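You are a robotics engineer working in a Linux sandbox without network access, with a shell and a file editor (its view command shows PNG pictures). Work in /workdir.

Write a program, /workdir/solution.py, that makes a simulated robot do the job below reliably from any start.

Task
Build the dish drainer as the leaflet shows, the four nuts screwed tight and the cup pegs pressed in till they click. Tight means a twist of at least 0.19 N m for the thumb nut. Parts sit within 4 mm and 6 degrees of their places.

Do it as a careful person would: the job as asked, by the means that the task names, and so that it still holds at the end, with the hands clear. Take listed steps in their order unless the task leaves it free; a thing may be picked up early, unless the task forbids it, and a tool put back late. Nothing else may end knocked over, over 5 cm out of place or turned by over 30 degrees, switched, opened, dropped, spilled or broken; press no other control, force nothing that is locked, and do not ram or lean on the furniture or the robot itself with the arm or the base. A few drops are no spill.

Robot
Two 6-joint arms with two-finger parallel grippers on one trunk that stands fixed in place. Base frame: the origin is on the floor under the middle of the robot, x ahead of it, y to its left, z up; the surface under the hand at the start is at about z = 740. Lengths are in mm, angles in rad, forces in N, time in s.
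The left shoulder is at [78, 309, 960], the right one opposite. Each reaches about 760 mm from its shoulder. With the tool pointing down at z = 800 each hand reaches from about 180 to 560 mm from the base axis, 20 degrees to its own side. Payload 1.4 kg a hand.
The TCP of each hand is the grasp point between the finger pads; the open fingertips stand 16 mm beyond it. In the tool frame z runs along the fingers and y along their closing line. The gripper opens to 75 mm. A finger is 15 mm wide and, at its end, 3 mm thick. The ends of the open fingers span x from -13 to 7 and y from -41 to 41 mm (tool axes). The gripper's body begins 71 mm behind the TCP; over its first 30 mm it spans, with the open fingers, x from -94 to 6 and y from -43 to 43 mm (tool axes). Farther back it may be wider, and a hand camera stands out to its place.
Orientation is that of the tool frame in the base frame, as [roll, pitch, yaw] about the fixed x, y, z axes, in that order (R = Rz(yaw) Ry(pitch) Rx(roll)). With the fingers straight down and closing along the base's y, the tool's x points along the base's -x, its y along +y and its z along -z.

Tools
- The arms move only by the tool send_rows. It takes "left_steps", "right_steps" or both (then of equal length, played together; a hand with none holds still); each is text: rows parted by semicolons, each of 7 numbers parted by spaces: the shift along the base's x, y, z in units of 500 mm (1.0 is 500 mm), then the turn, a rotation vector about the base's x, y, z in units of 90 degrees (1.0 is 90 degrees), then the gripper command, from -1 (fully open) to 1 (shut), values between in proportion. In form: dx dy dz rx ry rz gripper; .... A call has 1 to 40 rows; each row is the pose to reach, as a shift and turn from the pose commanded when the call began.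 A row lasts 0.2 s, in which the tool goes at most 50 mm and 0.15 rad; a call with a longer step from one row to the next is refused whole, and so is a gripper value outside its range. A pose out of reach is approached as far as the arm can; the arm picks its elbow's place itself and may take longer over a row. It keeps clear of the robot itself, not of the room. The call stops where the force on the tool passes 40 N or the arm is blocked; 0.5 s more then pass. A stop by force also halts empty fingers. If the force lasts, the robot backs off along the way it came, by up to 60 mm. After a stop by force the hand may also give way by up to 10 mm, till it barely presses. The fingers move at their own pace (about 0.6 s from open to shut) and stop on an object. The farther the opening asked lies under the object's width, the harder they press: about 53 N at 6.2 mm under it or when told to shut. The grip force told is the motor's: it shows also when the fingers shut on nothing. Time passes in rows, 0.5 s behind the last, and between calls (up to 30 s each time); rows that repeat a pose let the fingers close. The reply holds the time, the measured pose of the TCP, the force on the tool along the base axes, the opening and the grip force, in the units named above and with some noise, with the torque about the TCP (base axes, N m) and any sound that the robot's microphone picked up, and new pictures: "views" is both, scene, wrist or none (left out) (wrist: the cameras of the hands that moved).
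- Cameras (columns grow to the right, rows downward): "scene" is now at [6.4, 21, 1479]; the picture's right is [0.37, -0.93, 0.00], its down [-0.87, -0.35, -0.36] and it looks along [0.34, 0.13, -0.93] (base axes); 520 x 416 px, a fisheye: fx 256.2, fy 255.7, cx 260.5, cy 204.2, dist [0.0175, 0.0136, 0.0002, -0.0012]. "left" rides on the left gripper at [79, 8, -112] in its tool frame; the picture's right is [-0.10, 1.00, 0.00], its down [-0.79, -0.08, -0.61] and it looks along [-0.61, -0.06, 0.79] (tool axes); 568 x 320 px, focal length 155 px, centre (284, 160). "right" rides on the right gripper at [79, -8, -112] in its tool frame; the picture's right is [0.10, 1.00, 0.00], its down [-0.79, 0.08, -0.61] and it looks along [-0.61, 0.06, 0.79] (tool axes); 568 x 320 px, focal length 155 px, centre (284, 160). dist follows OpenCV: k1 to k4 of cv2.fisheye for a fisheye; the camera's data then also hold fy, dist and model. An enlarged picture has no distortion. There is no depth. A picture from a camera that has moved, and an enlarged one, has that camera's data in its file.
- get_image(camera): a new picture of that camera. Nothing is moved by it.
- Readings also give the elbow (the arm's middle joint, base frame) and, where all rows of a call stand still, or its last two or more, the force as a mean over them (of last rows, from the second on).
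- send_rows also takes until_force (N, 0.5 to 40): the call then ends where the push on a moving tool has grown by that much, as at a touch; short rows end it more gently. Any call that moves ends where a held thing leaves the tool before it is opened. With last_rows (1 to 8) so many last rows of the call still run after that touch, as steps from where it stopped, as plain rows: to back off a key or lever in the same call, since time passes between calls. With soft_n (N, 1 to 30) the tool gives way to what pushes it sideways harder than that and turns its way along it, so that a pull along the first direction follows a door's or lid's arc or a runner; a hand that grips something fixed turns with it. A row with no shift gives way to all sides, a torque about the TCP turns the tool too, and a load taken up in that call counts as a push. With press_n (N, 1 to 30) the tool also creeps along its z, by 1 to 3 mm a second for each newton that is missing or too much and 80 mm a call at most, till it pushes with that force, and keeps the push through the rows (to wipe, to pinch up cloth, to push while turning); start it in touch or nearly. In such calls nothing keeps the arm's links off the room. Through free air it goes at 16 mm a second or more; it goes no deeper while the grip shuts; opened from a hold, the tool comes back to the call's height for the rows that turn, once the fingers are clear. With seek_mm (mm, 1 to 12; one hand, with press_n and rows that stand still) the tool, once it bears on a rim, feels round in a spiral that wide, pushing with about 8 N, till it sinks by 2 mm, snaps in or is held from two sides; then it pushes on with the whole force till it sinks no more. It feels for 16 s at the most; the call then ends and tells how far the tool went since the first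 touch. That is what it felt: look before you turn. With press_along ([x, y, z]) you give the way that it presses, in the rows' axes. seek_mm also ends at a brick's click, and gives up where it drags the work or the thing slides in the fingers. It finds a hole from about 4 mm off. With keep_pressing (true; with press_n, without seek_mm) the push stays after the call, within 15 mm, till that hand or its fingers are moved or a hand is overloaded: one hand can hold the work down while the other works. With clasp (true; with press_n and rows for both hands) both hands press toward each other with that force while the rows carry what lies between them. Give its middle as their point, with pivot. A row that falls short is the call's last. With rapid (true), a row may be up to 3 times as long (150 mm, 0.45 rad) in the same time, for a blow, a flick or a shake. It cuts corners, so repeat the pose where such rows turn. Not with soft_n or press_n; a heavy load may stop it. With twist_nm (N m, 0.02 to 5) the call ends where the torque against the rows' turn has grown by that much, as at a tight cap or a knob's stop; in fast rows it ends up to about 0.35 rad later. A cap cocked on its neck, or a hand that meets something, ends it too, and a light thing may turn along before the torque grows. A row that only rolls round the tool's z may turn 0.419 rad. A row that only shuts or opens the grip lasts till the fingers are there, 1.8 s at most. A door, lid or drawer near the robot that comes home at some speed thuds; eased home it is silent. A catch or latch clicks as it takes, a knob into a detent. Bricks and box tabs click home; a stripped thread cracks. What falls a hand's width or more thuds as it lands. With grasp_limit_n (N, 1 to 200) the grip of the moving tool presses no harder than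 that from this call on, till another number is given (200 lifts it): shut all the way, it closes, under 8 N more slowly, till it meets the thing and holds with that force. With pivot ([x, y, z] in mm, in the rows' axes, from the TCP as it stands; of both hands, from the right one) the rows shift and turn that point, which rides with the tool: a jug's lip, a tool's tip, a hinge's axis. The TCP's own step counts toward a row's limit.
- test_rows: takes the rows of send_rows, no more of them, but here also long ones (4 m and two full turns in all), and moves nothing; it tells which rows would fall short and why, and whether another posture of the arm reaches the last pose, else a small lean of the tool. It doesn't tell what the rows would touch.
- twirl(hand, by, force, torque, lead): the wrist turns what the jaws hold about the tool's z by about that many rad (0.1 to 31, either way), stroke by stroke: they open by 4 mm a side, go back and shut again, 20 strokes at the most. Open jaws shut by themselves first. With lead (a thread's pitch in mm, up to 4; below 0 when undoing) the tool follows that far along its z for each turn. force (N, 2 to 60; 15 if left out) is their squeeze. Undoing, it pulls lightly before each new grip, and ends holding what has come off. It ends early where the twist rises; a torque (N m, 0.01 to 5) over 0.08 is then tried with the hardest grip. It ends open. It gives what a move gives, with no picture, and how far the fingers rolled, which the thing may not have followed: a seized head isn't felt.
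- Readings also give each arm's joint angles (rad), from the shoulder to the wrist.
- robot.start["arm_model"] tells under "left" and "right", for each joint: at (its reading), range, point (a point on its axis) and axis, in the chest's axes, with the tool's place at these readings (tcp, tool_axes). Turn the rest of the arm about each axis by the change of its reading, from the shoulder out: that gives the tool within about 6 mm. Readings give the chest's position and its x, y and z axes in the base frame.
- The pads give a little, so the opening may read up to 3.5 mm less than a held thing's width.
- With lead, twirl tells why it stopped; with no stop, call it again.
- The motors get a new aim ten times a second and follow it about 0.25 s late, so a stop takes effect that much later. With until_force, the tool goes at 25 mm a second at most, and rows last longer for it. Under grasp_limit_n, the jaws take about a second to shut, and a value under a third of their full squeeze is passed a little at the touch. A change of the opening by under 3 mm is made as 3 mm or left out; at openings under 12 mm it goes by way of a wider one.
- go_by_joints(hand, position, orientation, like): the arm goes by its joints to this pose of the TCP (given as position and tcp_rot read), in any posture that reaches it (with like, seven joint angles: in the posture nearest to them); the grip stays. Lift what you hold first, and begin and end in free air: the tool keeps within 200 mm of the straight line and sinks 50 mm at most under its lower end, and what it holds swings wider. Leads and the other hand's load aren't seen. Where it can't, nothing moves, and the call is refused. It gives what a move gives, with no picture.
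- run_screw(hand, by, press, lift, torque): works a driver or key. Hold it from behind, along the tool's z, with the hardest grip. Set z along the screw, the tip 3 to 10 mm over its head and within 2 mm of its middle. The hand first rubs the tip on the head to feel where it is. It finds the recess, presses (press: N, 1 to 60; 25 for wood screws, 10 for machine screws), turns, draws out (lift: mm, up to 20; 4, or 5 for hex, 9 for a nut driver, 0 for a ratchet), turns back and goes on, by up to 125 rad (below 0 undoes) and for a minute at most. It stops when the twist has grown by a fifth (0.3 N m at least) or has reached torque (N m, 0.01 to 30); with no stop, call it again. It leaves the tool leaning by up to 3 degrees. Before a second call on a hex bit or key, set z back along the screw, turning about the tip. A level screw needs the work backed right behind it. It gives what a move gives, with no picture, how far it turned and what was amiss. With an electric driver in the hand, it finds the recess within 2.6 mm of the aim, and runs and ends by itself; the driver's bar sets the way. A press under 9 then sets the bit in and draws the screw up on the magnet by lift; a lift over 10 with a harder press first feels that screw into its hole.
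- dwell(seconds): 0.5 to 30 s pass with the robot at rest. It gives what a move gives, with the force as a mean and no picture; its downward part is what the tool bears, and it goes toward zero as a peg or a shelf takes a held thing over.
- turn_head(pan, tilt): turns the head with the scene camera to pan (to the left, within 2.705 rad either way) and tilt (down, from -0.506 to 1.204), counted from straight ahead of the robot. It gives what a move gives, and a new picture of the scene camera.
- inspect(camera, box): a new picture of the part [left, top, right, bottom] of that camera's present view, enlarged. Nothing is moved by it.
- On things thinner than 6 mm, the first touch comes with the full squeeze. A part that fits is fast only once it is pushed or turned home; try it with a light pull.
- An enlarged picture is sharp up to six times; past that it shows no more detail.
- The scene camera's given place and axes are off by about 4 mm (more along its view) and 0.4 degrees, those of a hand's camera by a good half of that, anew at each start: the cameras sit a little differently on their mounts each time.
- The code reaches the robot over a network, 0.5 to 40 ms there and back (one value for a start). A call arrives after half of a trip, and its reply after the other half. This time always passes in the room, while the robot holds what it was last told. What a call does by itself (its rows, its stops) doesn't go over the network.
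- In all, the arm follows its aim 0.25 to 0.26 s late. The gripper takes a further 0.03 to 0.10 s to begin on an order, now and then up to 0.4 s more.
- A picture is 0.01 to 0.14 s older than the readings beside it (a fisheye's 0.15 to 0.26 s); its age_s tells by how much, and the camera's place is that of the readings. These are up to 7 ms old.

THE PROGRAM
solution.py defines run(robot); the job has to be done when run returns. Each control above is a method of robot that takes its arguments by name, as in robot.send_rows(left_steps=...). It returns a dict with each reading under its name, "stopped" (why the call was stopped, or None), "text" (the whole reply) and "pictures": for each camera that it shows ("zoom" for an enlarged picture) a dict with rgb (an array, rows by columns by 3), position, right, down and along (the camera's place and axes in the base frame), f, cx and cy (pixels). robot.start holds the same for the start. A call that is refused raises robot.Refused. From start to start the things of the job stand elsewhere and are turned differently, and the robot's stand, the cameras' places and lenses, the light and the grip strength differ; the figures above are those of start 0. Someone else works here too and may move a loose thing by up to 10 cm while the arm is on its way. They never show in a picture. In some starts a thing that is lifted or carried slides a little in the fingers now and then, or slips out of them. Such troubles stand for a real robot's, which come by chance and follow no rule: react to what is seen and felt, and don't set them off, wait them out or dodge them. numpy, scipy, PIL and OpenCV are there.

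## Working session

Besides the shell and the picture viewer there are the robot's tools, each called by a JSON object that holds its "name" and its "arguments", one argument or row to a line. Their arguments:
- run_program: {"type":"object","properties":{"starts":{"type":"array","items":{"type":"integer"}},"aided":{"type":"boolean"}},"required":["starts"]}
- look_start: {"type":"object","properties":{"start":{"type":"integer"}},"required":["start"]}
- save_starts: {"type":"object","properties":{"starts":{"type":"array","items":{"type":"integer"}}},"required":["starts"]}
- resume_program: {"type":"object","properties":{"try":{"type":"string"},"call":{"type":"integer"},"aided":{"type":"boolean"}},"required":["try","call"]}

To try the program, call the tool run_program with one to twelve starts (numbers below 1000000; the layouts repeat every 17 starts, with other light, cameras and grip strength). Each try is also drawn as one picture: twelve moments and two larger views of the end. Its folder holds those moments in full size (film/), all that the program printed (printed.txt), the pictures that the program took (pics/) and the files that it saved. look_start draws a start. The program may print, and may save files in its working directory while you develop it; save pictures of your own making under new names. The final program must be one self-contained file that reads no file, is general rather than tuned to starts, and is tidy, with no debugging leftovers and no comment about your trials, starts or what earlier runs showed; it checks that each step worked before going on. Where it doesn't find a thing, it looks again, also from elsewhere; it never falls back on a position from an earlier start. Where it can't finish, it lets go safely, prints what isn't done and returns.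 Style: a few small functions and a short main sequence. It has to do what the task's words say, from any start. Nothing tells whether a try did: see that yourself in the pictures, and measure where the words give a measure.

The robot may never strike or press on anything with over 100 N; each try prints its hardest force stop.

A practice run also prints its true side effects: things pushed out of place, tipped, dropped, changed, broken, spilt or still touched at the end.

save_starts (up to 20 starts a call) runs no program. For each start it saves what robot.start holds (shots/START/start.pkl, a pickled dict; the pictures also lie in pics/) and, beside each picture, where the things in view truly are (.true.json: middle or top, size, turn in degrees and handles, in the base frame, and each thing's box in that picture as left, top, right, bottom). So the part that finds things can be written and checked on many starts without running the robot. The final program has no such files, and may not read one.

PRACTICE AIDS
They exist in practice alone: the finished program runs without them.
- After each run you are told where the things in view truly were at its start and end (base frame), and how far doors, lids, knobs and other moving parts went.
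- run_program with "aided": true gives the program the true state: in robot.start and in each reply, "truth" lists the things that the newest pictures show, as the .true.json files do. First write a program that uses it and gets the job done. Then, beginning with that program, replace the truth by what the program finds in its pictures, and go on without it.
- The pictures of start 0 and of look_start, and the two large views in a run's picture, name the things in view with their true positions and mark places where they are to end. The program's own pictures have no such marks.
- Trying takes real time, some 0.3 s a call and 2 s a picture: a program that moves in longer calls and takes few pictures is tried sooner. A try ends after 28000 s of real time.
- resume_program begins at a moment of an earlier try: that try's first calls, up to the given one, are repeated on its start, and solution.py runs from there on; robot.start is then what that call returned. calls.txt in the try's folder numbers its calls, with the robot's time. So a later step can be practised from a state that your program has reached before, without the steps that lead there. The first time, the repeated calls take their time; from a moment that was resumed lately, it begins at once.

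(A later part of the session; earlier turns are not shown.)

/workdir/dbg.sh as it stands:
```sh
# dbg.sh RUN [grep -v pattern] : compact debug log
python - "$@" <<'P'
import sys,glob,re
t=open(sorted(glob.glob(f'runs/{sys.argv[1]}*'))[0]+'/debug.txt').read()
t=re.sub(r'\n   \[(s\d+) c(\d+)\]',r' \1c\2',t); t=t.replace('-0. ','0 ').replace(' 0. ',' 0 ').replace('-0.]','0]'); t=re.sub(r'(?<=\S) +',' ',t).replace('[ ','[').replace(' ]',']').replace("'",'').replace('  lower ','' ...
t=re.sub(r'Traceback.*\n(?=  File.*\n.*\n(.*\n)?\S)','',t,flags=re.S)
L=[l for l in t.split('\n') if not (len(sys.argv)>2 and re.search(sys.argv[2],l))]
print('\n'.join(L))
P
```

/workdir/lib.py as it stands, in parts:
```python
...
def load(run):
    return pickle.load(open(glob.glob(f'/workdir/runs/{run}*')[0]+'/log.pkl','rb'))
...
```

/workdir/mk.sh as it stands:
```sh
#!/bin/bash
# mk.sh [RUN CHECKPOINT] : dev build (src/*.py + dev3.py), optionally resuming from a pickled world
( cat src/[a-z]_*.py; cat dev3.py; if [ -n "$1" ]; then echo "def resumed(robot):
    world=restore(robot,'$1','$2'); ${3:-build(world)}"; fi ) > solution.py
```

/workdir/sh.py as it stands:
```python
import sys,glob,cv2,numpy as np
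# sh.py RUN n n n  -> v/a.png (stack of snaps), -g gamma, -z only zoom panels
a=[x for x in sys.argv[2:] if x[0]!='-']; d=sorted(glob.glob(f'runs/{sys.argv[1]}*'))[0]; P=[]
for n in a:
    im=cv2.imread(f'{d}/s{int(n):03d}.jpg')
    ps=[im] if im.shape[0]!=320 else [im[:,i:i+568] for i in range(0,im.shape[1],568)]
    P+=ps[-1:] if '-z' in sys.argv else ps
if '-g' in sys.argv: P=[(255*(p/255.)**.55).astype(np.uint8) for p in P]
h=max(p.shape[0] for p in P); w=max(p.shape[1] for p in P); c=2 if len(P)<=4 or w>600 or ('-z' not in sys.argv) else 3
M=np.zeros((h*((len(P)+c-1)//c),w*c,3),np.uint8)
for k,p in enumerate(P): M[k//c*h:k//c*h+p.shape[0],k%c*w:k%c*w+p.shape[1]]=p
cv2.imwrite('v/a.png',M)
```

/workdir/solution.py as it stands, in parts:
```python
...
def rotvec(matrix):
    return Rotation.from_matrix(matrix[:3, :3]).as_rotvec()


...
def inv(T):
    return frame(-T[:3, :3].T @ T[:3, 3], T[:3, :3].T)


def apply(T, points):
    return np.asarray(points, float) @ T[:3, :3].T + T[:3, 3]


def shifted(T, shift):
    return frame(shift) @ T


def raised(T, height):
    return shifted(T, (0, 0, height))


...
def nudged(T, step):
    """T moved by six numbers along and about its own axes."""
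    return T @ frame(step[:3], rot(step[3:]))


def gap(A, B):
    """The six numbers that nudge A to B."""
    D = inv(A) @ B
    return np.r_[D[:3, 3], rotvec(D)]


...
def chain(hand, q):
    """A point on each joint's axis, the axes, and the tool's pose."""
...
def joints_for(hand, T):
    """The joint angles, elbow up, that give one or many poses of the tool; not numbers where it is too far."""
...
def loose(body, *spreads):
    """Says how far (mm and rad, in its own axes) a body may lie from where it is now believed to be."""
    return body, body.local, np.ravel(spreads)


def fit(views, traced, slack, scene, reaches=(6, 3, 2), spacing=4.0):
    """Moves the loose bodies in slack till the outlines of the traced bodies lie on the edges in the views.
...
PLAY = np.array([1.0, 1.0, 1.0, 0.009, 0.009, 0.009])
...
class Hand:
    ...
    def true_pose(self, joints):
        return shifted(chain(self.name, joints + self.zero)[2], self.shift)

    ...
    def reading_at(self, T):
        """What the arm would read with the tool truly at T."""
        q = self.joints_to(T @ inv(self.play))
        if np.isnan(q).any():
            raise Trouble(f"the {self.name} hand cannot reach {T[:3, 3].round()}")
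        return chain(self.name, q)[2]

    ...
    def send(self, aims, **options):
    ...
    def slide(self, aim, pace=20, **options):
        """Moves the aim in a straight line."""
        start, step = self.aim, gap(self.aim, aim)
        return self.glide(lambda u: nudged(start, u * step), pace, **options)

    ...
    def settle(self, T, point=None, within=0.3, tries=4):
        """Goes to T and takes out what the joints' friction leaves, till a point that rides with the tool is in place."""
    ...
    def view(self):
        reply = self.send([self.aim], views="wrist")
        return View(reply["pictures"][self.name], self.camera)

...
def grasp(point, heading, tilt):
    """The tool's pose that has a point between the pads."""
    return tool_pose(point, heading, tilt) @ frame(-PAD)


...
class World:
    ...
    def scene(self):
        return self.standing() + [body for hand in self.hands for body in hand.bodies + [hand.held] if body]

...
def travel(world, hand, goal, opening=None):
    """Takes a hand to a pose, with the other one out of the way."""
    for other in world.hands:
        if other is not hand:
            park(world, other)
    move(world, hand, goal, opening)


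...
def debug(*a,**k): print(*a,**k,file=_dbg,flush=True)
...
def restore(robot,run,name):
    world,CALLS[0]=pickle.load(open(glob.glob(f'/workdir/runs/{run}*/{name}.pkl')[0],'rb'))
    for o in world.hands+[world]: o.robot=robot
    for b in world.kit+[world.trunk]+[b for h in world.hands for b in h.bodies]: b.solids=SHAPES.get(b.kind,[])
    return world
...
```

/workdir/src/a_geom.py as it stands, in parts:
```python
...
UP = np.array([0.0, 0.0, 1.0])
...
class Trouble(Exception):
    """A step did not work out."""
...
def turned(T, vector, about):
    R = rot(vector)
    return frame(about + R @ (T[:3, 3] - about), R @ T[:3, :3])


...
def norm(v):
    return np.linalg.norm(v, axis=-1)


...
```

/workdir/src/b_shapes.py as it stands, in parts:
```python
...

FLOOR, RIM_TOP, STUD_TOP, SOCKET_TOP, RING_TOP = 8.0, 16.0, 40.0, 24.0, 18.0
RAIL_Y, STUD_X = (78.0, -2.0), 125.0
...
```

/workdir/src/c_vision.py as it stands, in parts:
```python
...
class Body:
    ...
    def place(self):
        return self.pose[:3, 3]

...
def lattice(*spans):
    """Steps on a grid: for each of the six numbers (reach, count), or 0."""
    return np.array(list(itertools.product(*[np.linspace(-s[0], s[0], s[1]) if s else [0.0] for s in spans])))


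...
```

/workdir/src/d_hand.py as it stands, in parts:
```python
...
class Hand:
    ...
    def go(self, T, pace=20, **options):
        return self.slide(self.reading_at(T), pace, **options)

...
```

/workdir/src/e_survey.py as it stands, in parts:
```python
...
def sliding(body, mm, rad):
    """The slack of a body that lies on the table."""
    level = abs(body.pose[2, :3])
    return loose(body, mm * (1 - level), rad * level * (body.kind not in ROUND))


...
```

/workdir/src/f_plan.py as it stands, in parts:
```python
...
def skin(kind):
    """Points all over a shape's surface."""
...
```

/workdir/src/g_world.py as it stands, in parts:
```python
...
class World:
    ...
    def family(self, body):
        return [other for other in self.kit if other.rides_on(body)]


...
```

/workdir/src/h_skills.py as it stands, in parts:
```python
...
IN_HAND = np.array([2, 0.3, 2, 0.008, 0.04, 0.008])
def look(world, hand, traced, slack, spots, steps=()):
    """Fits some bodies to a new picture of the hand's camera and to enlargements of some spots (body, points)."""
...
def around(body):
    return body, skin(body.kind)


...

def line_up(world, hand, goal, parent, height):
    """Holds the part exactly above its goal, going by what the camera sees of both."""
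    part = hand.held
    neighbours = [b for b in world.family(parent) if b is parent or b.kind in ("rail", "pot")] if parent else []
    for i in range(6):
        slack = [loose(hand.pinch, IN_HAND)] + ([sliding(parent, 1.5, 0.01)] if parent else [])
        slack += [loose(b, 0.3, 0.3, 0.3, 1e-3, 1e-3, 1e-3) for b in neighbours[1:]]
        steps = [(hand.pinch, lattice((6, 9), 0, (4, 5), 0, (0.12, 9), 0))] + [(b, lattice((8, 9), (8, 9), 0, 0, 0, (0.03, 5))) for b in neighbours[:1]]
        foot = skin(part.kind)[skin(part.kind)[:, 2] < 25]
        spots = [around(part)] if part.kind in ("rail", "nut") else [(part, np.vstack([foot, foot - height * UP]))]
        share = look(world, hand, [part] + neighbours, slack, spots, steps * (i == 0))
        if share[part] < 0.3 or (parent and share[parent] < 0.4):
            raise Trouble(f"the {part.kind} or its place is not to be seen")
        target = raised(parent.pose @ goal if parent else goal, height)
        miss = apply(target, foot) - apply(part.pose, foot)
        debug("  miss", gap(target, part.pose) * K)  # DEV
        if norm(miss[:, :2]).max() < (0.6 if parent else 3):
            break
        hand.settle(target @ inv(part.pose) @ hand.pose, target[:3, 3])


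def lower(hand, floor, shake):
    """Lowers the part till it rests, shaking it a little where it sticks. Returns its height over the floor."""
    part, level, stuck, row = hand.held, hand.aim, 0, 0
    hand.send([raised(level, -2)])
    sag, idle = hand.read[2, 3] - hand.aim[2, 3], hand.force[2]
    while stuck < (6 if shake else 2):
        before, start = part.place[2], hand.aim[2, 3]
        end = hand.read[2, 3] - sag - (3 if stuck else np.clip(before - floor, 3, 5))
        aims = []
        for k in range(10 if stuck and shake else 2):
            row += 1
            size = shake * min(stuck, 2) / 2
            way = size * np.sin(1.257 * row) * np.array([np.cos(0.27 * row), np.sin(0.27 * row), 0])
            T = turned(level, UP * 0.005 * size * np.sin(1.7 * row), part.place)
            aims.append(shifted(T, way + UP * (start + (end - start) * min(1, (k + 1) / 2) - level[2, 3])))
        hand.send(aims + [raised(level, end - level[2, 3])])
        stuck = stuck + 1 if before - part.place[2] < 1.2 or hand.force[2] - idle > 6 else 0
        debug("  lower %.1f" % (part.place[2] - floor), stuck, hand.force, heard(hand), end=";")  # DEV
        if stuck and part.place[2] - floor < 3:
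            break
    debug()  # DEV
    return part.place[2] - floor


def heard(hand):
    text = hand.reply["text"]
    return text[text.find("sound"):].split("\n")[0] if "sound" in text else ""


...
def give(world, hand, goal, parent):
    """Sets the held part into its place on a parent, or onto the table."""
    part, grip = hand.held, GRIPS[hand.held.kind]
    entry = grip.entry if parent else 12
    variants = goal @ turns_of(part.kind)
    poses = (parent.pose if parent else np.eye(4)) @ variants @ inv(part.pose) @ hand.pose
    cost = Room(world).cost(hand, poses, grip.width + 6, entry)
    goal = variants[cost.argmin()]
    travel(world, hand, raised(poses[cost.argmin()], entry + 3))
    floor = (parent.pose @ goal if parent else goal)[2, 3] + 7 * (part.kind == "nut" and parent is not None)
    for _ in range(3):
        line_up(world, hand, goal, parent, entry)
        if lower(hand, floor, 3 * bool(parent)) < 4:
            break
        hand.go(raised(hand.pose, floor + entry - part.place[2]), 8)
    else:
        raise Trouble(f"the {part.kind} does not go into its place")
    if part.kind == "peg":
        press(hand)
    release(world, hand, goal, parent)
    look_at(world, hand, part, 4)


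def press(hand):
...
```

```bash
cd /workdir && bash dbg.sh 029 | sed -n '/^pull/,$p' | head -70
```

```text
pull [np.float64(0.0), np.float64(0.0)] [-9.2 -108. 0] [-9.2 -108. 0]
  look {base: 1.0} wrist:[0 -0.6 0.8 -6.6 7.5 -2.1] base:[-0.1 -4.1 0 0 0 1.] s12c208
  look {base: 0.99} wrist:[0.1 -0.1 0.2 -1.3 1.9 0.7] base:[-0.9 -0.9 0 0 0 2.4] s13c212
  grip rim 4.1 [-1. -1.6 -0.5] [0.5 0 0.6 2.7 -1.4 0.3]
  pulled [7.6 1.1 5.7] 3.8 [-122.9 11.3 0.4]
  look {base: 0.92} wrist:[-0.1 0.7 0.4 -6.6 7.1 2.7] base:[0.3 4.6 0 0 0 14.3] s14c226
CHECKPOINT rail2 226
plan rail 0.2947705499198224 left [484.7 252.5 740.] [0 78. 8.]
  look {rail: 0.79} wrist:[-0.3 -0.2 0.5 2.5 -8.2 -1.1] rail:[2.9 -1.3 0 0 0 -6.8] s15c233
  look {rail: 0.79} wrist:[0 0 0.2 0 -1.1 0] rail:[0.1 -0.2 0 0 0 0.7] s16c240
  grip rail 24.0 [-0.1 -0.3 1.9] [0.5 -0.8 0.5 2.3 0.9 3.2]
  lifted 23.2 [3.7 -1.5 -1.9]
  look {rail: 0.95, base: 0.88} wrist:[0.1 -0.5 -0.2 15.2 8.8 0.2] pinch:[-0.6 0 0.2 1.1 -5.2 4.1] base:[0.1 0.5 0 0 0 1.5] s17c252
  miss [-0.8 -4. 3. -15.3 5.5 -4.5]
  look {rail: 0.96, base: 0.87} wrist:[0.1 -0.2 0.6 -0.5 0 0.4] pinch:[0 0 -0.1 0.2 1.8 0.7] base:[0 0.2 0 0 0 0.1] s18c259
  miss [-1.2 -0.7 -1.1 -2.7 7.5 0.7]
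  look {rail: 0.96, base: 0.9} wrist:[0.4 0.1 0.2 -0.4 -4.7 2.9] pinch:[0 0 0 0.1 1.8 0] base:[0.3 -0.1 0 0 0 0.3] s19c266
  miss [1.2 1.2 0.8 6.5 -2.9 -2.7]
  look {rail: 0.96, base: 0.89} wrist:[0.2 0.1 0 1. -3.4 0.9] pinch:[0 0 0 0 0.4 0.1] base:[0.2 -0.1 0 0 0 -0.3] s20c273
  miss [-0.2 -0.2 -1. -0.9 -0.5 -3.9]
  look {rail: 0.97, base: 0.88} wrist:[0.2 -0.1 0.3 -0.8 1.5 0] pinch:[0 0 0 0.2 -1.2 0.2] base:[0.1 0.1 0 0 0 -0.4] s21c280
  miss [-1.7 -1.6 -1.7 -2.2 -0.2 4.1]
  look {rail: 0.97, base: 0.91} wrist:[0.1 0.1 -0.2 2.4 -2. -0.9] pinch:[0 0 0 0.2 -0.1 -0.3] base:[0.1 -0.1 0 0 0 -0.7] s22c287
  miss [0.9 0.4 1.2 -2.3 -7.5 -1.]
32.2 0 [-5.1 4.8 -0.6] ; lower 27.3 0 [-0.1 -0.9 0.4] ; lower 22.3 0 [1.1 -1. 0.6] ; lower 19.1 0 [-4.1 3.8 2.5] ; lower 17.3 0 [1.8 -0.2 4.7] ; lower 16.7 1 [-4.1 5. 5.4] ; lower 14.9 0 [4.5 -2.3 2.5] ; lower 13.8 1 [6.6 -3.8 7.2] ; lower 13.5 2 [-4.3 3.4 6.8] ; lower 10.0 0 [-7.2 6.2 -1.4] ; lower 5.9 0 [-3.4 4. 1.] ; lower 4.3 0 [0.9 -1. 3.2] ; lower 3.1 0 [0.7 -0.6 2.9] ; lower 3.1 1 [-0.7 -0.1 3.1] ; lower 1.2 0 [-4.7 3.7 0.2] ; lower 0.9 1 [4.8 -4.2 4.1] ;
  look {rail: 0.89, base: 0.96} wrist:[0.3 0.2 1.5 3. -3.7 0] base:[0.5 -1.2 0 0 0 -1.7] rail:[-0.1 0.2 0.3 -1.8 1.3 -3.5] s23c314
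CHECKPOINT rail1 314
plan rail 0.0 left [394.8 164.4 740.] [0 -2. 8.]
  look {rail: 0.76} wrist:[-0.3 -0.3 0.8 3.8 -9.4 -1.1] rail:[2.1 -2. 0 0 0 -2.4] s24c319
  look {rail: 0.73} wrist:[0 0 0.1 -0.5 -1. -0.1] rail:[0 0.1 0 0 0 -1.9] s25c325
  grip rail 24.0 [-2.1 0.2 0.5] [-0.3 0.2 0.3 4.2 -2.6 -0.8]
  lifted 23.5 [0.1 -0.7 -1.4]
  look {rail: 0.72, base: 0.95} wrist:[0.7 -0.6 -0.6 15.6 -3.4 6.] pinch:[0.9 0.1 1. 0.6 -0.5 3.4] base:[0.7 0.7 0 0 0 4.7] rail:[0 0.1 0.1 0 0 0.1] s26c340
  miss [-0.8 -4.7 3. -12.7 -8.7 -7.8]
  look {rail: 0.74, base: 0.93} wrist:[0.4 0.3 0.3 0.5 -1.7 0.2] pinch:[0.1 0 0.1 0.1 5.7 0.6] base:[0.4 -0.3 0 0 0 -0.4] rail:[0 0 0.1 0 0 0.1] s27c347
  miss [-0.2 0.3 -0.4 -6. -1.2 0.8]
  look {rail: 0.76, base: 0.93} wrist:[0 0 0.1 -0.4 1.2 -0.9] pinch:[0 0 0 0.2 1.1 0] base:[0 0 0 0 0 -0.6] rail:[0 0 0.1 0 0 0.1] s28c354
  miss [-0.6 -1. -0.7 -2.3 8.9 -1.7]
  look {rail: 0.76, base: 0.93} wrist:[0 0.2 -0.1 3.4 1.5 0.1] pinch:[-0.1 0 0 0.1 -0.3 0.1] base:[0 -0.2 0 0 0 -0.4] rail:[0 0 0 0 0 0.2] s29c359
  miss [-0.2 -0.5 0 1.8 0.7 -1.4]
  look {rail: 0.75, base: 0.94} wrist:[0.1 -0.1 -0.3 -1.4 -3. 1.5] pinch:[0.1 0 0.2 0.1 0.6 0.1] base:[0.1 0.1 0 0 0 1.] rail:[0 0.1 0.1 0 0 0.1] s30c366
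  miss [0.7 0.6 0.8 4.1 -2.7 -1.9]
  look {rail: 0.78, base: 0.95} wrist:[0 0.2 0.4 2.3 1.8 -0.8] pinch:[0 0 -0.1 0.2 0.4 -0.1] base:[-0.1 -0.2 0 0 0 -0.8] rail:[0 0 0.1 0 0 0.1] s31c373
  miss [-0.6 -0.3 -0.7 -1.3 2.6 1.8]
32.8 0 [0.9 -0.5 4.7] ; lower 29.3 0 [1. -2.4 3.9] ; lower 27.0 0 [-2.6 3. 5.] ; lower 26.6 1 [-1. 2.1 7.2] ; lower 25.3 0 [2.8 -4.6 2.9] ; lower 24.1 1 [2. -4.9 6.1] ; lower 24.0 2 [2.7 -2.2 5.7] ; lower 23.9 3 [3.4 -4.2 3.4] ; lower 23.6 4 [3.9 -5.3 5.3] ; lower 23.2 5 [3. -4.4 5.4] ; lower 23.2 6 [3.3 -5.2 5.3] ;
  look {rail: 0.74, base: 0.69} wrist:[-0.3 0.1 3.9 4.4 1.2 9.2] pinch:[0.3 -0.1 -0.6 -0.1 70.9 -0.3] base:[-0.3 -0.1 0 0 0 4.8] rail:[0 0.1 0.1 0 0 0.1] s32c393
  miss [-2.3 -0.2 -7.7 -3.8 82.6 -9.1]
  look {rail: 0.61, base: 0.44} wrist:[0.8 0 3.4 7.9 10.6 16.9] pinch:[0.2 0 0 0.2 10.9 1.] base:[0.6 0 0 0 0 9.5] rail:[0 0 0 0 0 -0.1] s33c400
  miss [-4. -0.8 -3. -13.4 49.1 -27.3]
  look {rail: 0.93, base: 0.26} wrist:[-1. -0.7 -2.2 -13.9 -10.9 -8.9] pinch:[-0.1 0 0.1 0.2 -0.9 -0.1] base:[-0.8 0.7 0 0 0 -4.7] rail:[0 0.3 0.1 0 0 -0.1] s34c407
  File "solution.py", line 1286, in line_up
    raise Trouble(f"the {part.kind} or its place is not to be seen")
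<run_path>.Trouble: the rail or its place is not to be seen
```

```bash
cd /workdir && cat > exp20.py <<'P'
def resumed(robot):
    world=restore(robot,'029','rail1'); hand=world.hands[0]; base=world.base
    rng=np.random.default_rng(1)
    T0=grasp(apply(base.pose,(0,-2,60)),-np.pi/2,0)
    travel(world,hand,T0); A0=hand.reading_at(T0); q0=joints_for(hand.name,A0)
    def measure():
        hand.play=np.eye(4); view=hand.view(); sl=[loose(hand.wrist,3*PLAY)]; sc=world.scene()
        fit([view],[base],sl,sc,(4,3,2),3); return hand.pose
    def uni(A,d,up=8,hold=1):
        q=joints_for(hand.name,A); qu=joints_for(hand.name,raised(A,up))+np.array([d,0,0,0,d*1.3,d*1.3])
        hand.send([chain(hand.name,q+(qu-q)*u)[2] for u in (.6,1,1,.6,.25,0)]+[A]*hold)
    def dither(A,amp):
        q=joints_for(hand.name,A); v=np.array([1,1,-1,1.3,1.3,1.3])*amp
        hand.send([chain(hand.name,q+v*u)[2] for u in (1,1,-.75,-.75,.55,.55,-.4,-.4,.25,.25,-.15,-.15,0)])
    ways={'plain':lambda A:hand.slide(A,10),'settle':lambda A:hand.settle(hand.true_pose(joints_for(hand.name,A))@hand.play),'uni12':lambda A:uni(A,.012),'uni25':lambda A:uni(A,.025,14),'dither':lambda A:dither(A,.02)}
    for name,way in ways.items():
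        E=[]
        for i in range(8):
            A=nudged(A0,rng.uniform(-1,1,6)*(2,2,2,.005,.005,.005)); way(A); P=measure()
            ideal=hand.true_pose(joints_for(hand.name,A))
            E.append(np.r_[gap(ideal,P)*K,(hand.joints-joints_for(hand.name,A))*1e3,gap(hand.true_pose(hand.joints),P)*K])
        E=np.array(E); debug(name,'true-aim mean',E.mean(0)[:6],'sd',E.std(0)[:6],'| joints mean',E.mean(0)[6:12],'sd',E.std(0)[6:12],'| true-read sd',E.std(0)[12:])
    for d in (.012,):
        uni(A0,d); P0=measure()
        for k in range(5):
            hand.send([raised(A0,-5*k-2.5),raised(A0,-5*k-5),raised(A0,-5*k-5)]); debug('down',gap(raised(P0,-5*k-5),measure())*K)
P
./mk.sh; cat exp20.py >> solution.py
```

```text
(no output)
```

{"name": "resume_program", "arguments": {
  "try": "029_start12",
  "call": 314,
  "aided": true
}}

```text
start 12: the program ran to its end; ended at 564 s after 123 calls; force stops 0; side effects: none; picture: runs/030_start12/film.png
truly, at the start (base frame, mm): drainer base middle [474.0, -48.0, 761.0], turned -89.0 degrees; drainer rail middle [389.0, 154.0, 750.0], turned -2.0 degrees; drainer rail middle [478.0, 240.0, 750.0], turned 1.0 degrees; tall hoop middle [512.0, -276.0, 806.0], turned -1.0 degrees; tall hoop middle [470.0, -275.0, 806.0], turned -1.0 degrees; tall hoop middle [428.0, -274.0, 806.0], turned -1.0 degrees; low hoop middle [386.0, -273.0, 788.0], turned -1.0 degrees; low hoop middle [344.0, -272.0, 788.0], turned -1.0 degrees; low hoop middle [302.0, -272.0, 788.0], turned -1.0 degrees; cutlery pot middle [351.0, -498.0, 780.0], turned 178.0 degrees; pot divider middle [429.0, -431.0, 790.0], turned 34.0 degrees; thumb nut middle [298.0, -28.0, 747.0], turned -130.0 degrees; thumb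 nut middle [320.0, 307.0, 747.0], turned 162.0 degrees; thumb nut middle [324.0, -83.0, 747.0], turned 24.0 degrees; thumb nut middle [275.0, -171.0, 747.0], turned 178.0 degrees; cup peg middle [458.0, 313.0, 795.0], turned -76.0 degrees
truly, at the end (base frame, mm): drainer base middle [357.0, -37.0, 761.0], turned -88.0 degrees; drainer rail middle [389.0, 154.0, 750.0], turned -2.0 degrees; drainer rail middle [435.0, -34.0, 759.0], turned -88.0 degrees; tall hoop middle [512.0, -276.0, 806.0], turned -1.0 degrees; tall hoop middle [470.0, -275.0, 806.0], turned -1.0 degrees; tall hoop middle [428.0, -274.0, 806.0], turned -1.0 degrees; low hoop middle [386.0, -273.0, 788.0], turned -1.0 degrees; low hoop middle [344.0, -272.0, 788.0], turned -1.0 degrees; low hoop middle [302.0, -272.0, 788.0], turned -1.0 degrees; cutlery pot middle [351.0, -498.0, 780.0], turned 178.0 degrees; pot divider middle [429.0, -431.0, 790.0], turned 34.0 degrees; thumb nut middle [462.0, -376.0, 747.0], turned -160.0 degrees; thumb nut middle [362.0, -400.0, 747.0], turned 83.0 degrees; thumb nut middle [344.0, -354.0, 747.0], turned 58.0 degrees; cup peg middle [458.0, 313.0, 795.0], turned -76.0 degrees; cup peg middle [512.0, 326.0, 795.0], turned -76.0 degrees
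real time 37
```

```bash
cd /workdir && bash dbg.sh 030
```

```text
plain true-aim mean [0.7 -3.6 -1.5 16.4 -3.5 6.9] sd [0.7 0.8 0.7 2.6 4.7 4.7] | joints mean [0.8 -4.3 7.7 -5.5 0.4 -0.2] sd [1.5 4.3 5.9 3.9 2.5 2.3] | true-read sd [0.6 0.3 0.3 2.4 3.4 5.9]
settle true-aim mean [0.9 -3.2 -1.4 19.5 -2.7 4.7] sd [0.7 0.6 0.9 3. 4.5 2.1] | joints mean [-0.2 0.8 -2.1 2.1 -0.8 0.1] sd [1.2 3.7 7.1 6. 2.4 1.5] | true-read sd [0.4 0.2 0.1 2.1 2.1 2.]
uni12 true-aim mean [0.3 -4.5 -2.3 18.9 -0.2 2.2] sd [0.3 0.5 0.9 2.2 3. 1.6] | joints mean [2.4 -1.2 -0.4 2.4 2.1 5.9] sd [1.4 2.8 6.9 5.8 2.3 1.4] | true-read sd [0.4 0.2 0.3 1.1 1.5 1.7]
uni25 true-aim mean [0.2 -4.4 -2.5 16.4 -1.3 3.3] sd [0.5 0.7 1.1 1. 1.8 3.] | joints mean [2.8 -2.3 0.4 1. 3. 5.8] sd [1.6 3.6 7.8 5.4 1.4 2.7] | true-read sd [0.3 0.1 0.2 0.8 1.5 1.8]
dither true-aim mean [0.8 -3.4 -0.8 20.5 -4.8 5.5] sd [0.5 0.7 0.3 2.6 2.6 2.] | joints mean [-1.1 -1.6 4.3 -3.5 -2.3 -1.] sd [1.4 3.5 6.6 4.4 1.7 1.8] | true-read sd [0.4 0.2 0.1 0.9 2.1 1.1]
down [0.5 -0.6 0.3 1.3 -1.3 2.1]
down [1.5 -0.6 -1.1 -0.4 -1.7 3.5]
down [1.7 -0.8 -1. 0.4 -0.5 2.7]
down [1.1 -0.4 -0.6 -0.2 4.3 9.5]
down [0.8 0.2 -1.7 -1.2 11.8 17.]
```

```bash
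cd /workdir && cat > exp21.py <<'P'
def resumed(robot):
    world=restore(robot,'029','rail1'); hand=world.hands[0]; base=world.base
    T0=grasp(apply(base.pose,(0,-2,75)),-np.pi/2,0)
    travel(world,hand,T0); A0=hand.reading_at(T0); q0=joints_for(hand.name,A0)
    def show(tag): debug(tag,hand.aim[:3,3]-A0[:3,3],hand.read[:3,3]-A0[:3,3],rotvec(hand.read@inv(A0))*1e3,(hand.joints-joints_for(hand.name,hand.aim))*1e3,hand.force)
    for k in range(3): hand.send([A0]); show('hold')
    for x in (1,2,3,4,5,4,3,2,1,0): hand.send([shifted(A0,(x*.7,-x*.7,0))]); show('rad')
    for k in range(2): hand.send([hand.aim]*5); show('hold')
    for x in (1,2,3,2,1,0): hand.send([shifted(A0,(x*.7,x*.7,0))]); show('tan')
    for x in (2,4,6,8,10): hand.send([shifted(A0,(0,0,-x))]); show('down')
P
./mk.sh; cat exp21.py >> solution.py
```

```text
(no output)
```

{"name": "resume_program", "arguments": {
  "try": "029_start12",
  "call": 314,
  "aided": true
}}

```text
start 12: the program ran to its end; ended at 449 s after 29 calls; force stops 0; side effects: none; picture: runs/031_start12/film.png
truly, at the start (base frame, mm): drainer base middle [474.0, -48.0, 761.0], turned -89.0 degrees; drainer rail middle [389.0, 154.0, 750.0], turned -2.0 degrees; drainer rail middle [478.0, 240.0, 750.0], turned 1.0 degrees; tall hoop middle [512.0, -276.0, 806.0], turned -1.0 degrees; tall hoop middle [470.0, -275.0, 806.0], turned -1.0 degrees; tall hoop middle [428.0, -274.0, 806.0], turned -1.0 degrees; low hoop middle [386.0, -273.0, 788.0], turned -1.0 degrees; low hoop middle [344.0, -272.0, 788.0], turned -1.0 degrees; low hoop middle [302.0, -272.0, 788.0], turned -1.0 degrees; cutlery pot middle [351.0, -498.0, 780.0], turned 178.0 degrees; pot divider middle [429.0, -431.0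, 790.0], turned 34.0 degrees; thumb nut middle [298.0, -28.0, 747.0], turned -130.0 degrees; thumb nut middle [320.0, 307.0, 747.0], turned 162.0 degrees; thumb nut middle [324.0, -83.0, 747.0], turned 24.0 degrees; thumb nut middle [275.0, -171.0, 747.0], turned 178.0 degrees; cup peg middle [458.0, 313.0, 795.0], turned -76.0 degrees
truly, at the end (base frame, mm): drainer base middle [357.0, -37.0, 761.0], turned -88.0 degrees; drainer rail middle [389.0, 154.0, 750.0], turned -2.0 degrees; drainer rail middle [435.0, -34.0, 759.0], turned -88.0 degrees; tall hoop middle [512.0, -276.0, 806.0], turned -1.0 degrees; tall hoop middle [470.0, -275.0, 806.0], turned -1.0 degrees; tall hoop middle [428.0, -274.0, 806.0], turned -1.0 degrees; low hoop middle [386.0, -273.0, 788.0], turned -1.0 degrees; low hoop middle [344.0, -272.0, 788.0], turned -1.0 degrees; low hoop middle [302.0, -272.0, 788.0], turned -1.0 degrees; cutlery pot middle [351.0, -498.0, 780.0], turned 178.0 degrees; pot divider middle [429.0, -431.0, 790.0], turned 34.0 degrees; thumb nut middle [462.0, -376.0, 747.0], turned -160.0 degrees; thumb nut middle [362.0, -400.0, 747.0], turned 83.0 degrees; thumb nut middle [344.0, -354.0, 747.0], turned 58.0 degrees; cup peg middle [458.0, 313.0, 795.0], turned -76.0 degrees; cup peg middle [512.0, 326.0, 795.0], turned -76.0 degrees
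real time 6
```

```bash
cd /workdir && bash dbg.sh 031
```

```text
hold [0. 0 0.] [-1.6 0.3 0] [-3.9 1.8 -4.3] [1.3 -9.4 16.7 -9.3 -3.7 -3.] [2.4 -3.8 0.7]
hold [0. 0 0.] [-1.6 0.3 0] [-3.9 1.8 -4.3] [1.3 -9.4 16.7 -9.3 -3.7 -3.] [2.7 -4.6 -0.2]
hold [0. 0 0.] [-1.6 0.3 0] [-3.9 1.8 -4.3] [1.3 -9.4 16.7 -9.3 -3.7 -3.] [2.5 -3.9 -0.4]
rad [0.7 -0.7 0] [0.1 -1.2 0.6] [-8. 0 -4.3] [0.3 -9.3 13.4 -10.3 -4.9 -4.] [-3. 3.5 0.6]
rad [1.4 -1.4 0] [0.7 -2.4 1.] [-7.1 -1. -4.3] [1.6 -7.9 9.3 -7.6 -3.5 -2.7] [-1.6 3.7 0.3]
rad [2.1 -2.1 0] [2.1 -2.9 0.3] [-7.1 -1. -2.3] [0 -5.6 7.9 -8.5 -3.5 -2.3] [-2.3 1.9 -0.2]
rad [2.8 -2.8 0] [2.7 -3.8 0.2] [-7.1 -1. -2.3] [0.4 -5. 7.3 -8.5 -3.5 -1.8] [-3. 5. 0.5]
rad [3.5 -3.5 0] [2.8 -3.9 0.3] [-7.1 -1. -2.3] [0.7 -9.6 15.4 -12.1 -3.5 -1.6] [-3.5 3.7 1.]
rad [2.8 -2.8 0] [2.8 -3.9 0.3] [-7.1 -1. -2.3] [0.4 -4.4 5.7 -7.5 -3.5 -1.9] [-2.3 3.3 -0.2]
rad [2.1 -2.1 0] [1.2 -2.6 -1.7] [-3.9 1.7 -2.3] [1. -2.3 10.3 -10. -3.7 -1.3] [3.1 -4. -0.9]
rad [1.4 -1.4 0] [0.5 -1.3 -1.7] [-1.8 3.6 -2.3] [0.2 -1.1 8.5 -6.5 -3.9 -2.1] [3. -3.7 0.4]
rad [0.7 -0.7 0] [-0.2 -0.4 -1.7] [-1.8 3.6 -2.3] [0 -1.9 9.9 -7.2 -3.9 -2.4] [2.4 -4.3 -0.6]
rad [0. 0 0.] [-1.1 0 -1.6] [-1.8 3.6 -2.3] [0.7 -1.3 8.5 -6.3 -3.9 -1.7] [3. -4.5 -0.4]
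hold [0. 0 0.] [-1.1 0.1 -1.6] [-1.7 3.6 -4.3] [0.7 -2. 9.7 -6.8 -3.9 -3.7] [3.3 -4.3 -0.3]
hold [0. 0 0.] [-1.1 0.1 -1.6] [-1.8 3.6 -2.3] [0.6 -1.7 9.2 -6.7 -3.9 -1.8] [3.7 -3.2 -0.2]
tan [0.7 0.7 0] [-0.7 0.5 -1.5] [-1.8 3.6 -2.3] [1.4 -1.6 8.5 -6.1 -3.9 -0.9] [3.3 -3.9 -0.4]
tan [1.4 1.4 0] [0 1.3 -1.5] [-2.8 3.7 -1.3] [1. -2.8 10.6 -7.8 -4.6 -0.4] [2.5 -4.3 -0.2]
tan [2.1 2.1 0] [1. 2.4 -1.4] [-2.8 3.7 0.7] [-0.1 -3.3 11.2 -7.8 -4.6 0.5] [2.2 -3.8 -0.9]
tan [1.4 1.4 0] [1. 2.4 -1.4] [-2.8 3.7 0.7] [-2.2 -3.9 12.3 -8.3 -4.6 -1.5] [2.2 -4.2 -0.8]
tan [0.7 0.7 0] [0.4 1.3 -0.9] [-2.8 3.7 -1.3] [-1.7 -2.8 8.2 -5.3 -4.6 -3.1] [0.3 -0.5 -1.3]
tan [0. 0 0.] [-0.7 0.4 -1.] [-1.9 1.6 -2.3] [0 -3.9 10.9 -7.4 -2.4 -2.3] [-4.6 6.2 0.2]
down [0 0 -2.] [-0.1 0.1 -1.3] [-5. -0.2 -2.3] [-0.7 -7.1 9.3 -6.3 -2.9 -3.] [-0.4 -0.9 0.2]
down [0 0 -4.] [0.5 -0.1 -3.3] [-6. -0.1 -1.3] [-1.8 -5.3 5.8 -5.3 -3.6 -3.1] [-0.2 1.1 -0.1]
down [0 0 -6.] [0.2 0 -4.7] [-4. -0.2 -2.3] [-0.9 -5.5 4.1 -1.9 -2.2 -3.2] [0.6 0.6 0.7]
down [0 0 -8.] [-0.4 -0.2 -6.9] [-6. -0.1 -2.3] [-0.1 -8.2 9.6 -6.3 -3.6 -2.4] [0.8 0.4 1.3]
down [0 0 -10.] [-0.5 0.7 -9.4] [-4. -0.2 -2.3] [-0.6 -9.5 14.6 -8.3 -2.2 -2.9] [0.3 -0.5 1.2]
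```

```bash
cd /workdir && python - <<'P'
s=open('src/h_skills.py').read()
a=s.index('def line_up('); b=s.index('def heard(')
s=s[:a]+'''def foot_of(part):
    return skin(part.kind)[skin(part.kind)[:, 2] < 25]


def sight(world, hand, parent, wide):
    """Finds how the held part sits in the fingers, and where the thing is that it goes into."""
    part = hand.held
    neighbours = [b for b in world.family(parent) if b is parent or b.kind in ("rail", "pot")] if parent else []
    slack = [loose(hand.pinch, IN_HAND)] + ([sliding(parent, 1.5, 0.01)] if parent else [])
    slack += [loose(b, 0.3, 0.3, 0.3, 1e-3, 1e-3, 1e-3) for b in neighbours[1:]]
    steps = [(hand.pinch, lattice((6, 9), 0, (4, 5), 0, (0.12, 9), 0))] + [(b, lattice((8, 9), (8, 9), 0, 0, 0, (0.03, 5))) for b in neighbours[:1]]
    spots = [around(part)] if part.kind in ("rail", "nut") else [(part, np.vstack([foot_of(part), foot_of(part) - 20 * UP]))]
    share = look(world, hand, [part] + neighbours, slack, spots, steps * wide)
    if share[part] < 0.3 or (parent and share[parent] < 0.4):
        raise Trouble(f"the {part.kind} or its place is not to be seen")


def shaken(T, about, row, size):
    """A pose on a rosette round T, of that size in mm."""
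    way = size * np.sin(1.257 * row) * np.array([np.cos(0.27 * row), np.sin(0.27 * row), 0])
    return shifted(turned(T, UP * 0.005 * size * np.sin(1.7 * row), about), way)


def line_up(world, hand, goal, parent):
    """Aims the held part at a pose on a parent, going by what the camera sees of both.
    A fading shake frees the joints each time, so that the mean of what they leave can be taken out."""
    part, left = hand.held, []
    for i in range(6):
        sight(world, hand, parent, i == 0)
        target = parent.pose @ goal if parent else goal
        miss = norm(apply(target, foot_of(part)) - apply(part.pose, foot_of(part))).max()
        debug("  miss", gap(target, part.pose) * K)  # DEV
        left += [gap(hand.aim, hand.read)] * (i > 0)
        aim = hand.reading_at(target @ inv(part.pose) @ hand.pose)
        hand.slide(nudged(aim, -np.mean(left, 0)) if left else aim, 8, hold=0)
        if not parent or (i > 1 and miss < 3):
            return
        hand.send([shaken(hand.aim, part.place, row + 6 * i, 3 - 0.3 * row) for row in range(11)])


def lower(hand, floor, shake):
    """Lowers the part till it rests, shaking it where it enters or sticks."""
    part, level, rows = hand.held, hand.aim, itertools.count()
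    top, idle, depth, stuck = part.place[2], hand.force[2], 0, 0
    while stuck < (4 if shake else 2):
        before = part.place[2]
        entering = shake and depth < 9
        end = top - before + (2.5 if stuck else 0) + (3 if entering or stuck else np.clip(before - floor, 3, 5))
        path = np.linspace(depth, end, 11 if entering or (shake and stuck) else 3)[1:]
        sizes = shake * (len(path) > 2) * np.minimum(np.arange(len(path))[::-1] / 2, 1)
        hand.send([shaken(raised(level, -z), part.place, next(rows), size) for z, size in zip(path, sizes)])
        depth, stuck = end, stuck + 1 if before - part.place[2] < 1.2 or hand.force[2] - idle > 6 else 0
        debug("  lower %.1f" % (part.place[2] - floor), stuck, "%.1f" % hand.force[2], heard(hand), end=";")  # DEV
        if stuck and part.place[2] - floor < 3:
            break
    debug()  # DEV


'''+s[b:]
a=s.index('    floor = (parent.pose @ goal if'); b=s.index('    if part.kind == "peg":\n        press')
s=s[:a]+'''    floor = (parent.pose @ goal if parent else goal)[2, 3] + 7 * (part.kind == "nut" and parent is not None)
    for _ in range(6):
        line_up(world, hand, raised(goal, entry), parent)
        lower(hand, floor, 3 * bool(parent))
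        if not parent:
            break
        sight(world, hand, parent, True)
        debug("  seated", gap(parent.pose @ goal, part.pose) * K)  # DEV
        if part.place[2] - floor < 2.5:
            break
        hand.go(raised(hand.pose, floor + entry + 12 - part.place[2]), 6)
    else:
        raise Trouble(f"the {part.kind} does not go into its place")
'''+s[b:]
open('src/h_skills.py','w').write(s)
P
./mk.sh 029 rail1
```

```text
(no output)
```

{"name": "resume_program", "arguments": {
  "try": "029_start12",
  "call": 314,
  "aided": true
}}

```text
start 12: the program ran to its end; ended at 683 s after 178 calls; force stops 0; side effects: drainer rail is still touched; picture: runs/032_start12/film.png
truly, at the start (base frame, mm): drainer base middle [474.0, -48.0, 761.0], turned -89.0 degrees; drainer rail middle [389.0, 154.0, 750.0], turned -2.0 degrees; drainer rail middle [478.0, 240.0, 750.0], turned 1.0 degrees; tall hoop middle [512.0, -276.0, 806.0], turned -1.0 degrees; tall hoop middle [470.0, -275.0, 806.0], turned -1.0 degrees; tall hoop middle [428.0, -274.0, 806.0], turned -1.0 degrees; low hoop middle [386.0, -273.0, 788.0], turned -1.0 degrees; low hoop middle [344.0, -272.0, 788.0], turned -1.0 degrees; low hoop middle [302.0, -272.0, 788.0], turned -1.0 degrees; cutlery pot middle [351.0, -498.0, 780.0], turned 178.0 degrees; pot divider middle [429.0, -431.0, 790.0], turned 34.0 degrees; thumb nut middle [298.0, -28.0, 747.0], turned -130.0 degrees; thumb nut middle [320.0, 307.0, 747.0], turned 162.0 degrees; thumb nut middle [324.0, -83.0, 747.0], turned 24.0 degrees; thumb nut middle [275.0, -171.0, 747.0], turned 178.0 degrees; cup peg middle [458.0, 313.0, 795.0], turned -76.0 degrees
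truly, at the end (base frame, mm): drainer base middle [355.0, -39.0, 761.0], turned -88.0 degrees; drainer rail middle [352.0, -40.0, 803.0], turned -88.0 degrees; drainer rail middle [433.0, -37.0, 759.0], turned -88.0 degrees; tall hoop middle [512.0, -276.0, 806.0], turned -1.0 degrees; tall hoop middle [470.0, -275.0, 806.0], turned -1.0 degrees; tall hoop middle [428.0, -274.0, 806.0], turned -1.0 degrees; low hoop middle [386.0, -273.0, 788.0], turned -1.0 degrees; low hoop middle [344.0, -272.0, 788.0], turned -1.0 degrees; low hoop middle [302.0, -272.0, 788.0], turned -1.0 degrees; cutlery pot middle [351.0, -498.0, 780.0], turned 178.0 degrees; pot divider middle [429.0, -431.0, 790.0], turned 34.0 degrees; thumb nut middle [462.0, -376.0, 747.0], turned -160.0 degrees; thumb nut middle [362.0, -400.0, 747.0], turned 83.0 degrees; thumb nut middle [344.0, -354.0, 747.0], turned 58.0 degrees; cup peg middle [512.0, 326.0, 795.0], turned -76.0 degrees; cup peg middle [565.0, 339.0, 795.0], turned -76.0 degrees
        ~~~~~^^^^^^^
  File "solution.py", line 1520, in build
    add_part(world, kind)
    ~~~~~~~~^^^^^^^^^^^^^
  File "solution.py", line 1508, in add_part
    give(world, plan.hand, goal, base)
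    ~~~~^^^^^^^^^^^^^^^^^^^^^^^^^^^^^^
  File "solution.py", line 1366, in give
    raise Trouble(f"the {part.kind} does not go into its place")
<run_path>.Trouble: the rail does not go into its place

real time 135
```

```bash
cd /workdir && bash dbg.sh 032 'look' | head -70
```

```text
CHECKPOINT rail 314
shift [0. 0 0.] []
CHECKPOINT rail1 314
plan rail 0.0 left [394.8 164.4 740.] [0 -2. 8.]
  grip rail 24.0 [-0.2 0 0.8] [-0.5 -0.2 0.3 2.1 -0.4 0.7]
  lifted 23.5 [0.7 -0.1 -2.4]
  miss [-0.3 -4. 1.8 -12.5 -14.2 -7.]
  miss [-0.1 0.8 -1.4 1.4 4.1 -0.7]
  miss [-1.5 -1.1 -1. 0.6 2.1 2.9]
35.7 0 0.7 ; lower 33.3 0 -0.7 ; lower 31.0 0 0.0 ; lower 28.8 0 0.9 ; lower 25.8 0 0.6 ; lower 23.0 0 1.0 ; lower 21.5 0 3.1 ; lower 20.6 1 3.6 ; lower 15.1 0 0.8 ; lower 10.9 0 -0.1 ; lower 6.8 0 0.6 ; lower 4.3 0 1.1 ; lower 3.2 1 2.3 ; lower 2.0 2 7.7 ;
  seated [-1. 0.8 3.2 7.6 19.3 -6.6]
  miss [-1. 0.2 8.9 2.6 8.6 -2.4]
  miss [-0.7 0.7 -0.5 3.1 -0.6 -4.3]
  miss [0.9 0 -0.5 -7.7 2.6 7.8]
35.3 1 0.5 ; lower 32.1 0 0.1 ; lower 30.1 0 0.5 ; lower 27.8 0 0.1 ; lower 24.3 0 -1.2 ; lower 22.2 0 2.1 ; lower 22.0 1 4.7 ; lower 21.8 2 5.6 ; lower 17.3 0 1.1 ; lower 13.3 0 -0.2 ; lower 9.2 0 -0.4 ; lower 5.9 0 0.8 ; lower 3.3 0 0.5 ; lower 2.4 1 2.5 ;
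  seated [-1.6 0.9 2.8 5.9 21.1 -8.7]
  miss [-0.3 1.1 10.2 3.9 7.2 -4.8]
  miss [-1.3 0.1 -0.7 0.5 2.8 -1.2]
  miss [2.1 0 0.6 -1.6 -5.7 0.8]
34.7 0 0.1 ; lower 33.3 0 0.9 ; lower 28.5 0 -2.0 ; lower 25.4 0 -0.3 ; lower 21.6 0 0.4 ; lower 18.2 0 0.5 ; lower 15.1 0 0.6 ; lower 11.4 0 0.7 ; lower 7.8 0 0.5 ; lower 4.9 0 1.1 ; lower 3.0 0 2.6 ; lower 3.0 1 3.7 ; lower 2.6 2 5.9 ;
  seated [-1. 1.3 3. 6.9 15.1 -11.9]
  miss [-1.1 1.1 7.7 6.5 7.7 -5.7]
  miss [-0.9 -0.2 -1.4 0.1 5.3 -2.]
  miss [1.2 -0.4 0.2 -2.8 -3.1 2.5]
35.7 0 0.0 ; lower 34.3 0 -0.8 ; lower 33.0 0 1.1 ; lower 31.4 0 1.2 ; lower 30.2 0 -0.2 ; lower 29.2 1 0.6 ; lower 26.3 0 2.2 ; lower 25.6 1 3.8 ; lower 24.7 2 5.1 ; lower 24.3 3 6.0 ; lower 24.2 4 6.9 ;
  seated [-1.3 -0.1 25.2 10.6 75.3 2.9]
  miss [-3.1 -2.5 2.7 -12.1 88.1 -9.]
  miss [-0.6 1.7 -0.3 5. -6.4 18.6]
  miss [0.8 0.6 1.4 2. -5.1 4.2]
34.5 0 3.0 ; lower 32.1 0 -1.3 ; lower 29.0 0 -0.1 ; lower 26.1 0 -0.7 ; lower 21.5 0 1.2 ; lower 21.2 1 7.5 ; lower 20.8 2 7.3 ; lower 21.0 3 7.8 ; lower 20.7 4 8.9 ;
  seated [-0.6 1.3 22.4 12.2 5.9 -7.9]
  miss [-1.9 0.5 7.5 7. -0.6 -3.5]
  miss [0.4 0.2 -0.5 -0.2 1.3 -4.7]
  miss [0.2 0.2 -0.1 -1.8 0.3 2.]
34.6 0 1.1 ; lower 33.4 0 1.8 ; lower 31.6 0 -0.5 ; lower 29.3 0 -1.7 ; lower 26.1 0 -1.1 ; lower 22.8 0 1.1 ; lower 22.0 1 6.0 ; lower 21.5 2 8.7 ; lower 15.6 0 -0.3 ; lower 11.7 0 0.7 ; lower 8.3 0 1.0 ; lower 3.9 0 0.1 ; lower 2.6 0 3.3 ; lower 2.9 1 4.4 ;
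  seated [-0.9 1. 2.7 7.4 12.3 -13.1]
  File "solution.py", line 1366, in give
    raise Trouble(f"the {part.kind} does not go into its place")
<run_path>.Trouble: the rail does not go into its place
```

```bash
cd /workdir && bash dbg.sh 032 | grep -B1 seated | cut -c1-230 | head -4; python sh.py 032 5 -g; python - <<'P'
import json,glob
d=json.load(open(glob.glob('/workdir/shots/12/pics/*scene*.true.json')[0]))
seen=set()
for t in (d if isinstance(d,list) else d.get('things',d)):
    if t['name'] not in seen: seen.add(t['name']); print({k:v for k,v in t.items() if k!='box'})
P
```

```text
  look {rail: 0.82, base: 0.89} wrist:[-0.6 0.2 -0.3 -0.2 5.5 2.2] pinch:[0.4 0 -0.6 0.2 13. 0.8] base:[-0.6 -0.2 0 0 0 0.7] rail:[0 0 0 0 0 0.1] s5c360
  seated [-1. 0.8 3.2 7.6 19.3 -6.6]
--
  look {rail: 0.86, base: 0.87} wrist:[-0.5 0 0.2 -1.4 3.7 2.1] pinch:[0.4 0 -0.4 0.2 10.2 1.4] base:[-0.5 0 0 0 0 1.1] rail:[0 0 0.1 0 -0.1 0.2] s9c388
{'name': 'drainer base', 'centre': [474.0, -48.0, 761.0], 'size': [300.0, 220.0, 41.0], 'yaw': -89.0, 'tilt': 0, 'foot_top_z': [740.0, 781.0]}
{'name': 'drainer rail', 'centre': [389.0, 154.0, 750.0], 'size': [280.0, 24.0, 20.0], 'yaw': -2.0, 'tilt': 0, 'foot_top_z': [740.0, 760.0]}
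{'name': 'tall hoop', 'centre': [512.0, -276.0, 806.0], 'size': [12.0, 88.0, 122.0], 'yaw': -1.0, 'tilt': 0, 'foot_top_z': [745.0, 867.0]}
{'name': 'low hoop', 'centre': [386.0, -273.0, 788.0], 'size': [12.0, 88.0, 87.0], 'yaw': -1.0, 'tilt': 0, 'foot_top_z': [745.0, 832.0]}
{'name': 'cutlery pot', 'centre': [351.0, -498.0, 780.0], 'size': [56.0, 56.0, 80.0], 'yaw': 178.0, 'tilt': 0, 'foot_top_z': [740.0, 820.0]}
{'name': 'pot divider', 'centre': [429.0, -431.0, 790.0], 'size': [47.0, 47.0, 100.0], 'yaw': 34.0, 'tilt': 0, 'foot_top_z': [740.0, 840.0]}
{'name': 'thumb nut', 'centre': [298.0, -28.0, 747.0], 'size': [26.0, 26.0, 14.0], 'yaw': -130.0, 'tilt': 0, 'foot_top_z': [740.0, 754.0]}
{'name': 'cup peg', 'centre': [458.0, 313.0, 795.0], 'size': [17.0, 17.0, 100.0], 'yaw': -76.0, 'tilt': 0, 'foot_top_z': [745.0, 845.0]}
```

View /workdir/v/a.png

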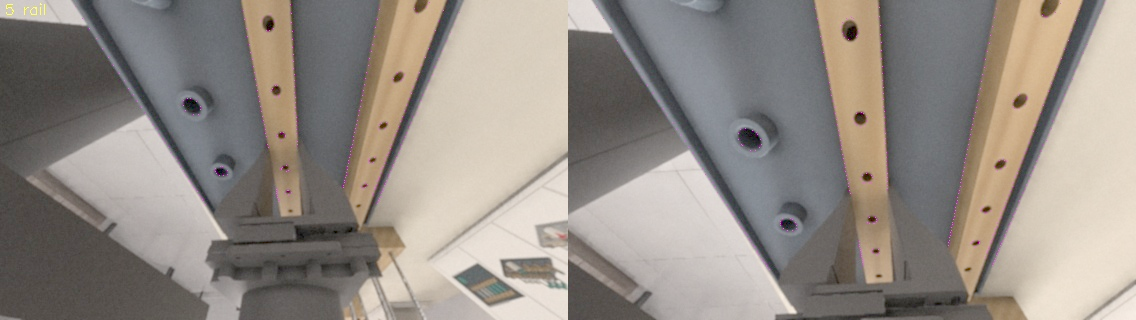

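```bash
cd /workdir && python - <<'P'
s=open('src/h_skills.py').read()
s=s.replace('''    while stuck < (4 if shake else 2):''','''    while stuck < (6 if shake else 2):''')
s=s.replace('''        end = top - before + (2.5 if stuck else 0) + (3 if entering or stuck else np.clip(before - floor, 3, 5))
        path = np.linspace(depth, end, 11 if entering or (shake and stuck) else 3)[1:]
''','''        end = top - before + (4 if entering or stuck else np.clip(before - floor, 4, 6))
        path = np.linspace(end - 4.5 if stuck else depth, end, 13 if entering or (shake and stuck) else 3)[1:]
''')
s=s.replace("        if stuck and part.place[2] - floor < 3:","        if stuck and part.place[2] - floor < 3.5:")
s=s.replace("        if part.place[2] - floor < 2.5:","        if part.place[2] - floor < (2.5 if part.kind == \"nut\" else 4.5):")
open('src/h_skills.py','w').write(s)
s=open('src/b_shapes.py').read()
s=s.replace("RING_TOP = 8.0, 16.0, 40.0","RING_TOP = 8.8, 16.0, 40.3")
open('src/b_shapes.py','w').write(s)
P
./mk.sh 029 rail1 "world.kit[4].local[2,3]+=.8*(world.kit[4].parent is world.base); world.kit[3].local[2,3]+=.8*(world.kit[3].parent is world.base); build(world)"
```

```text
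(no output)
```

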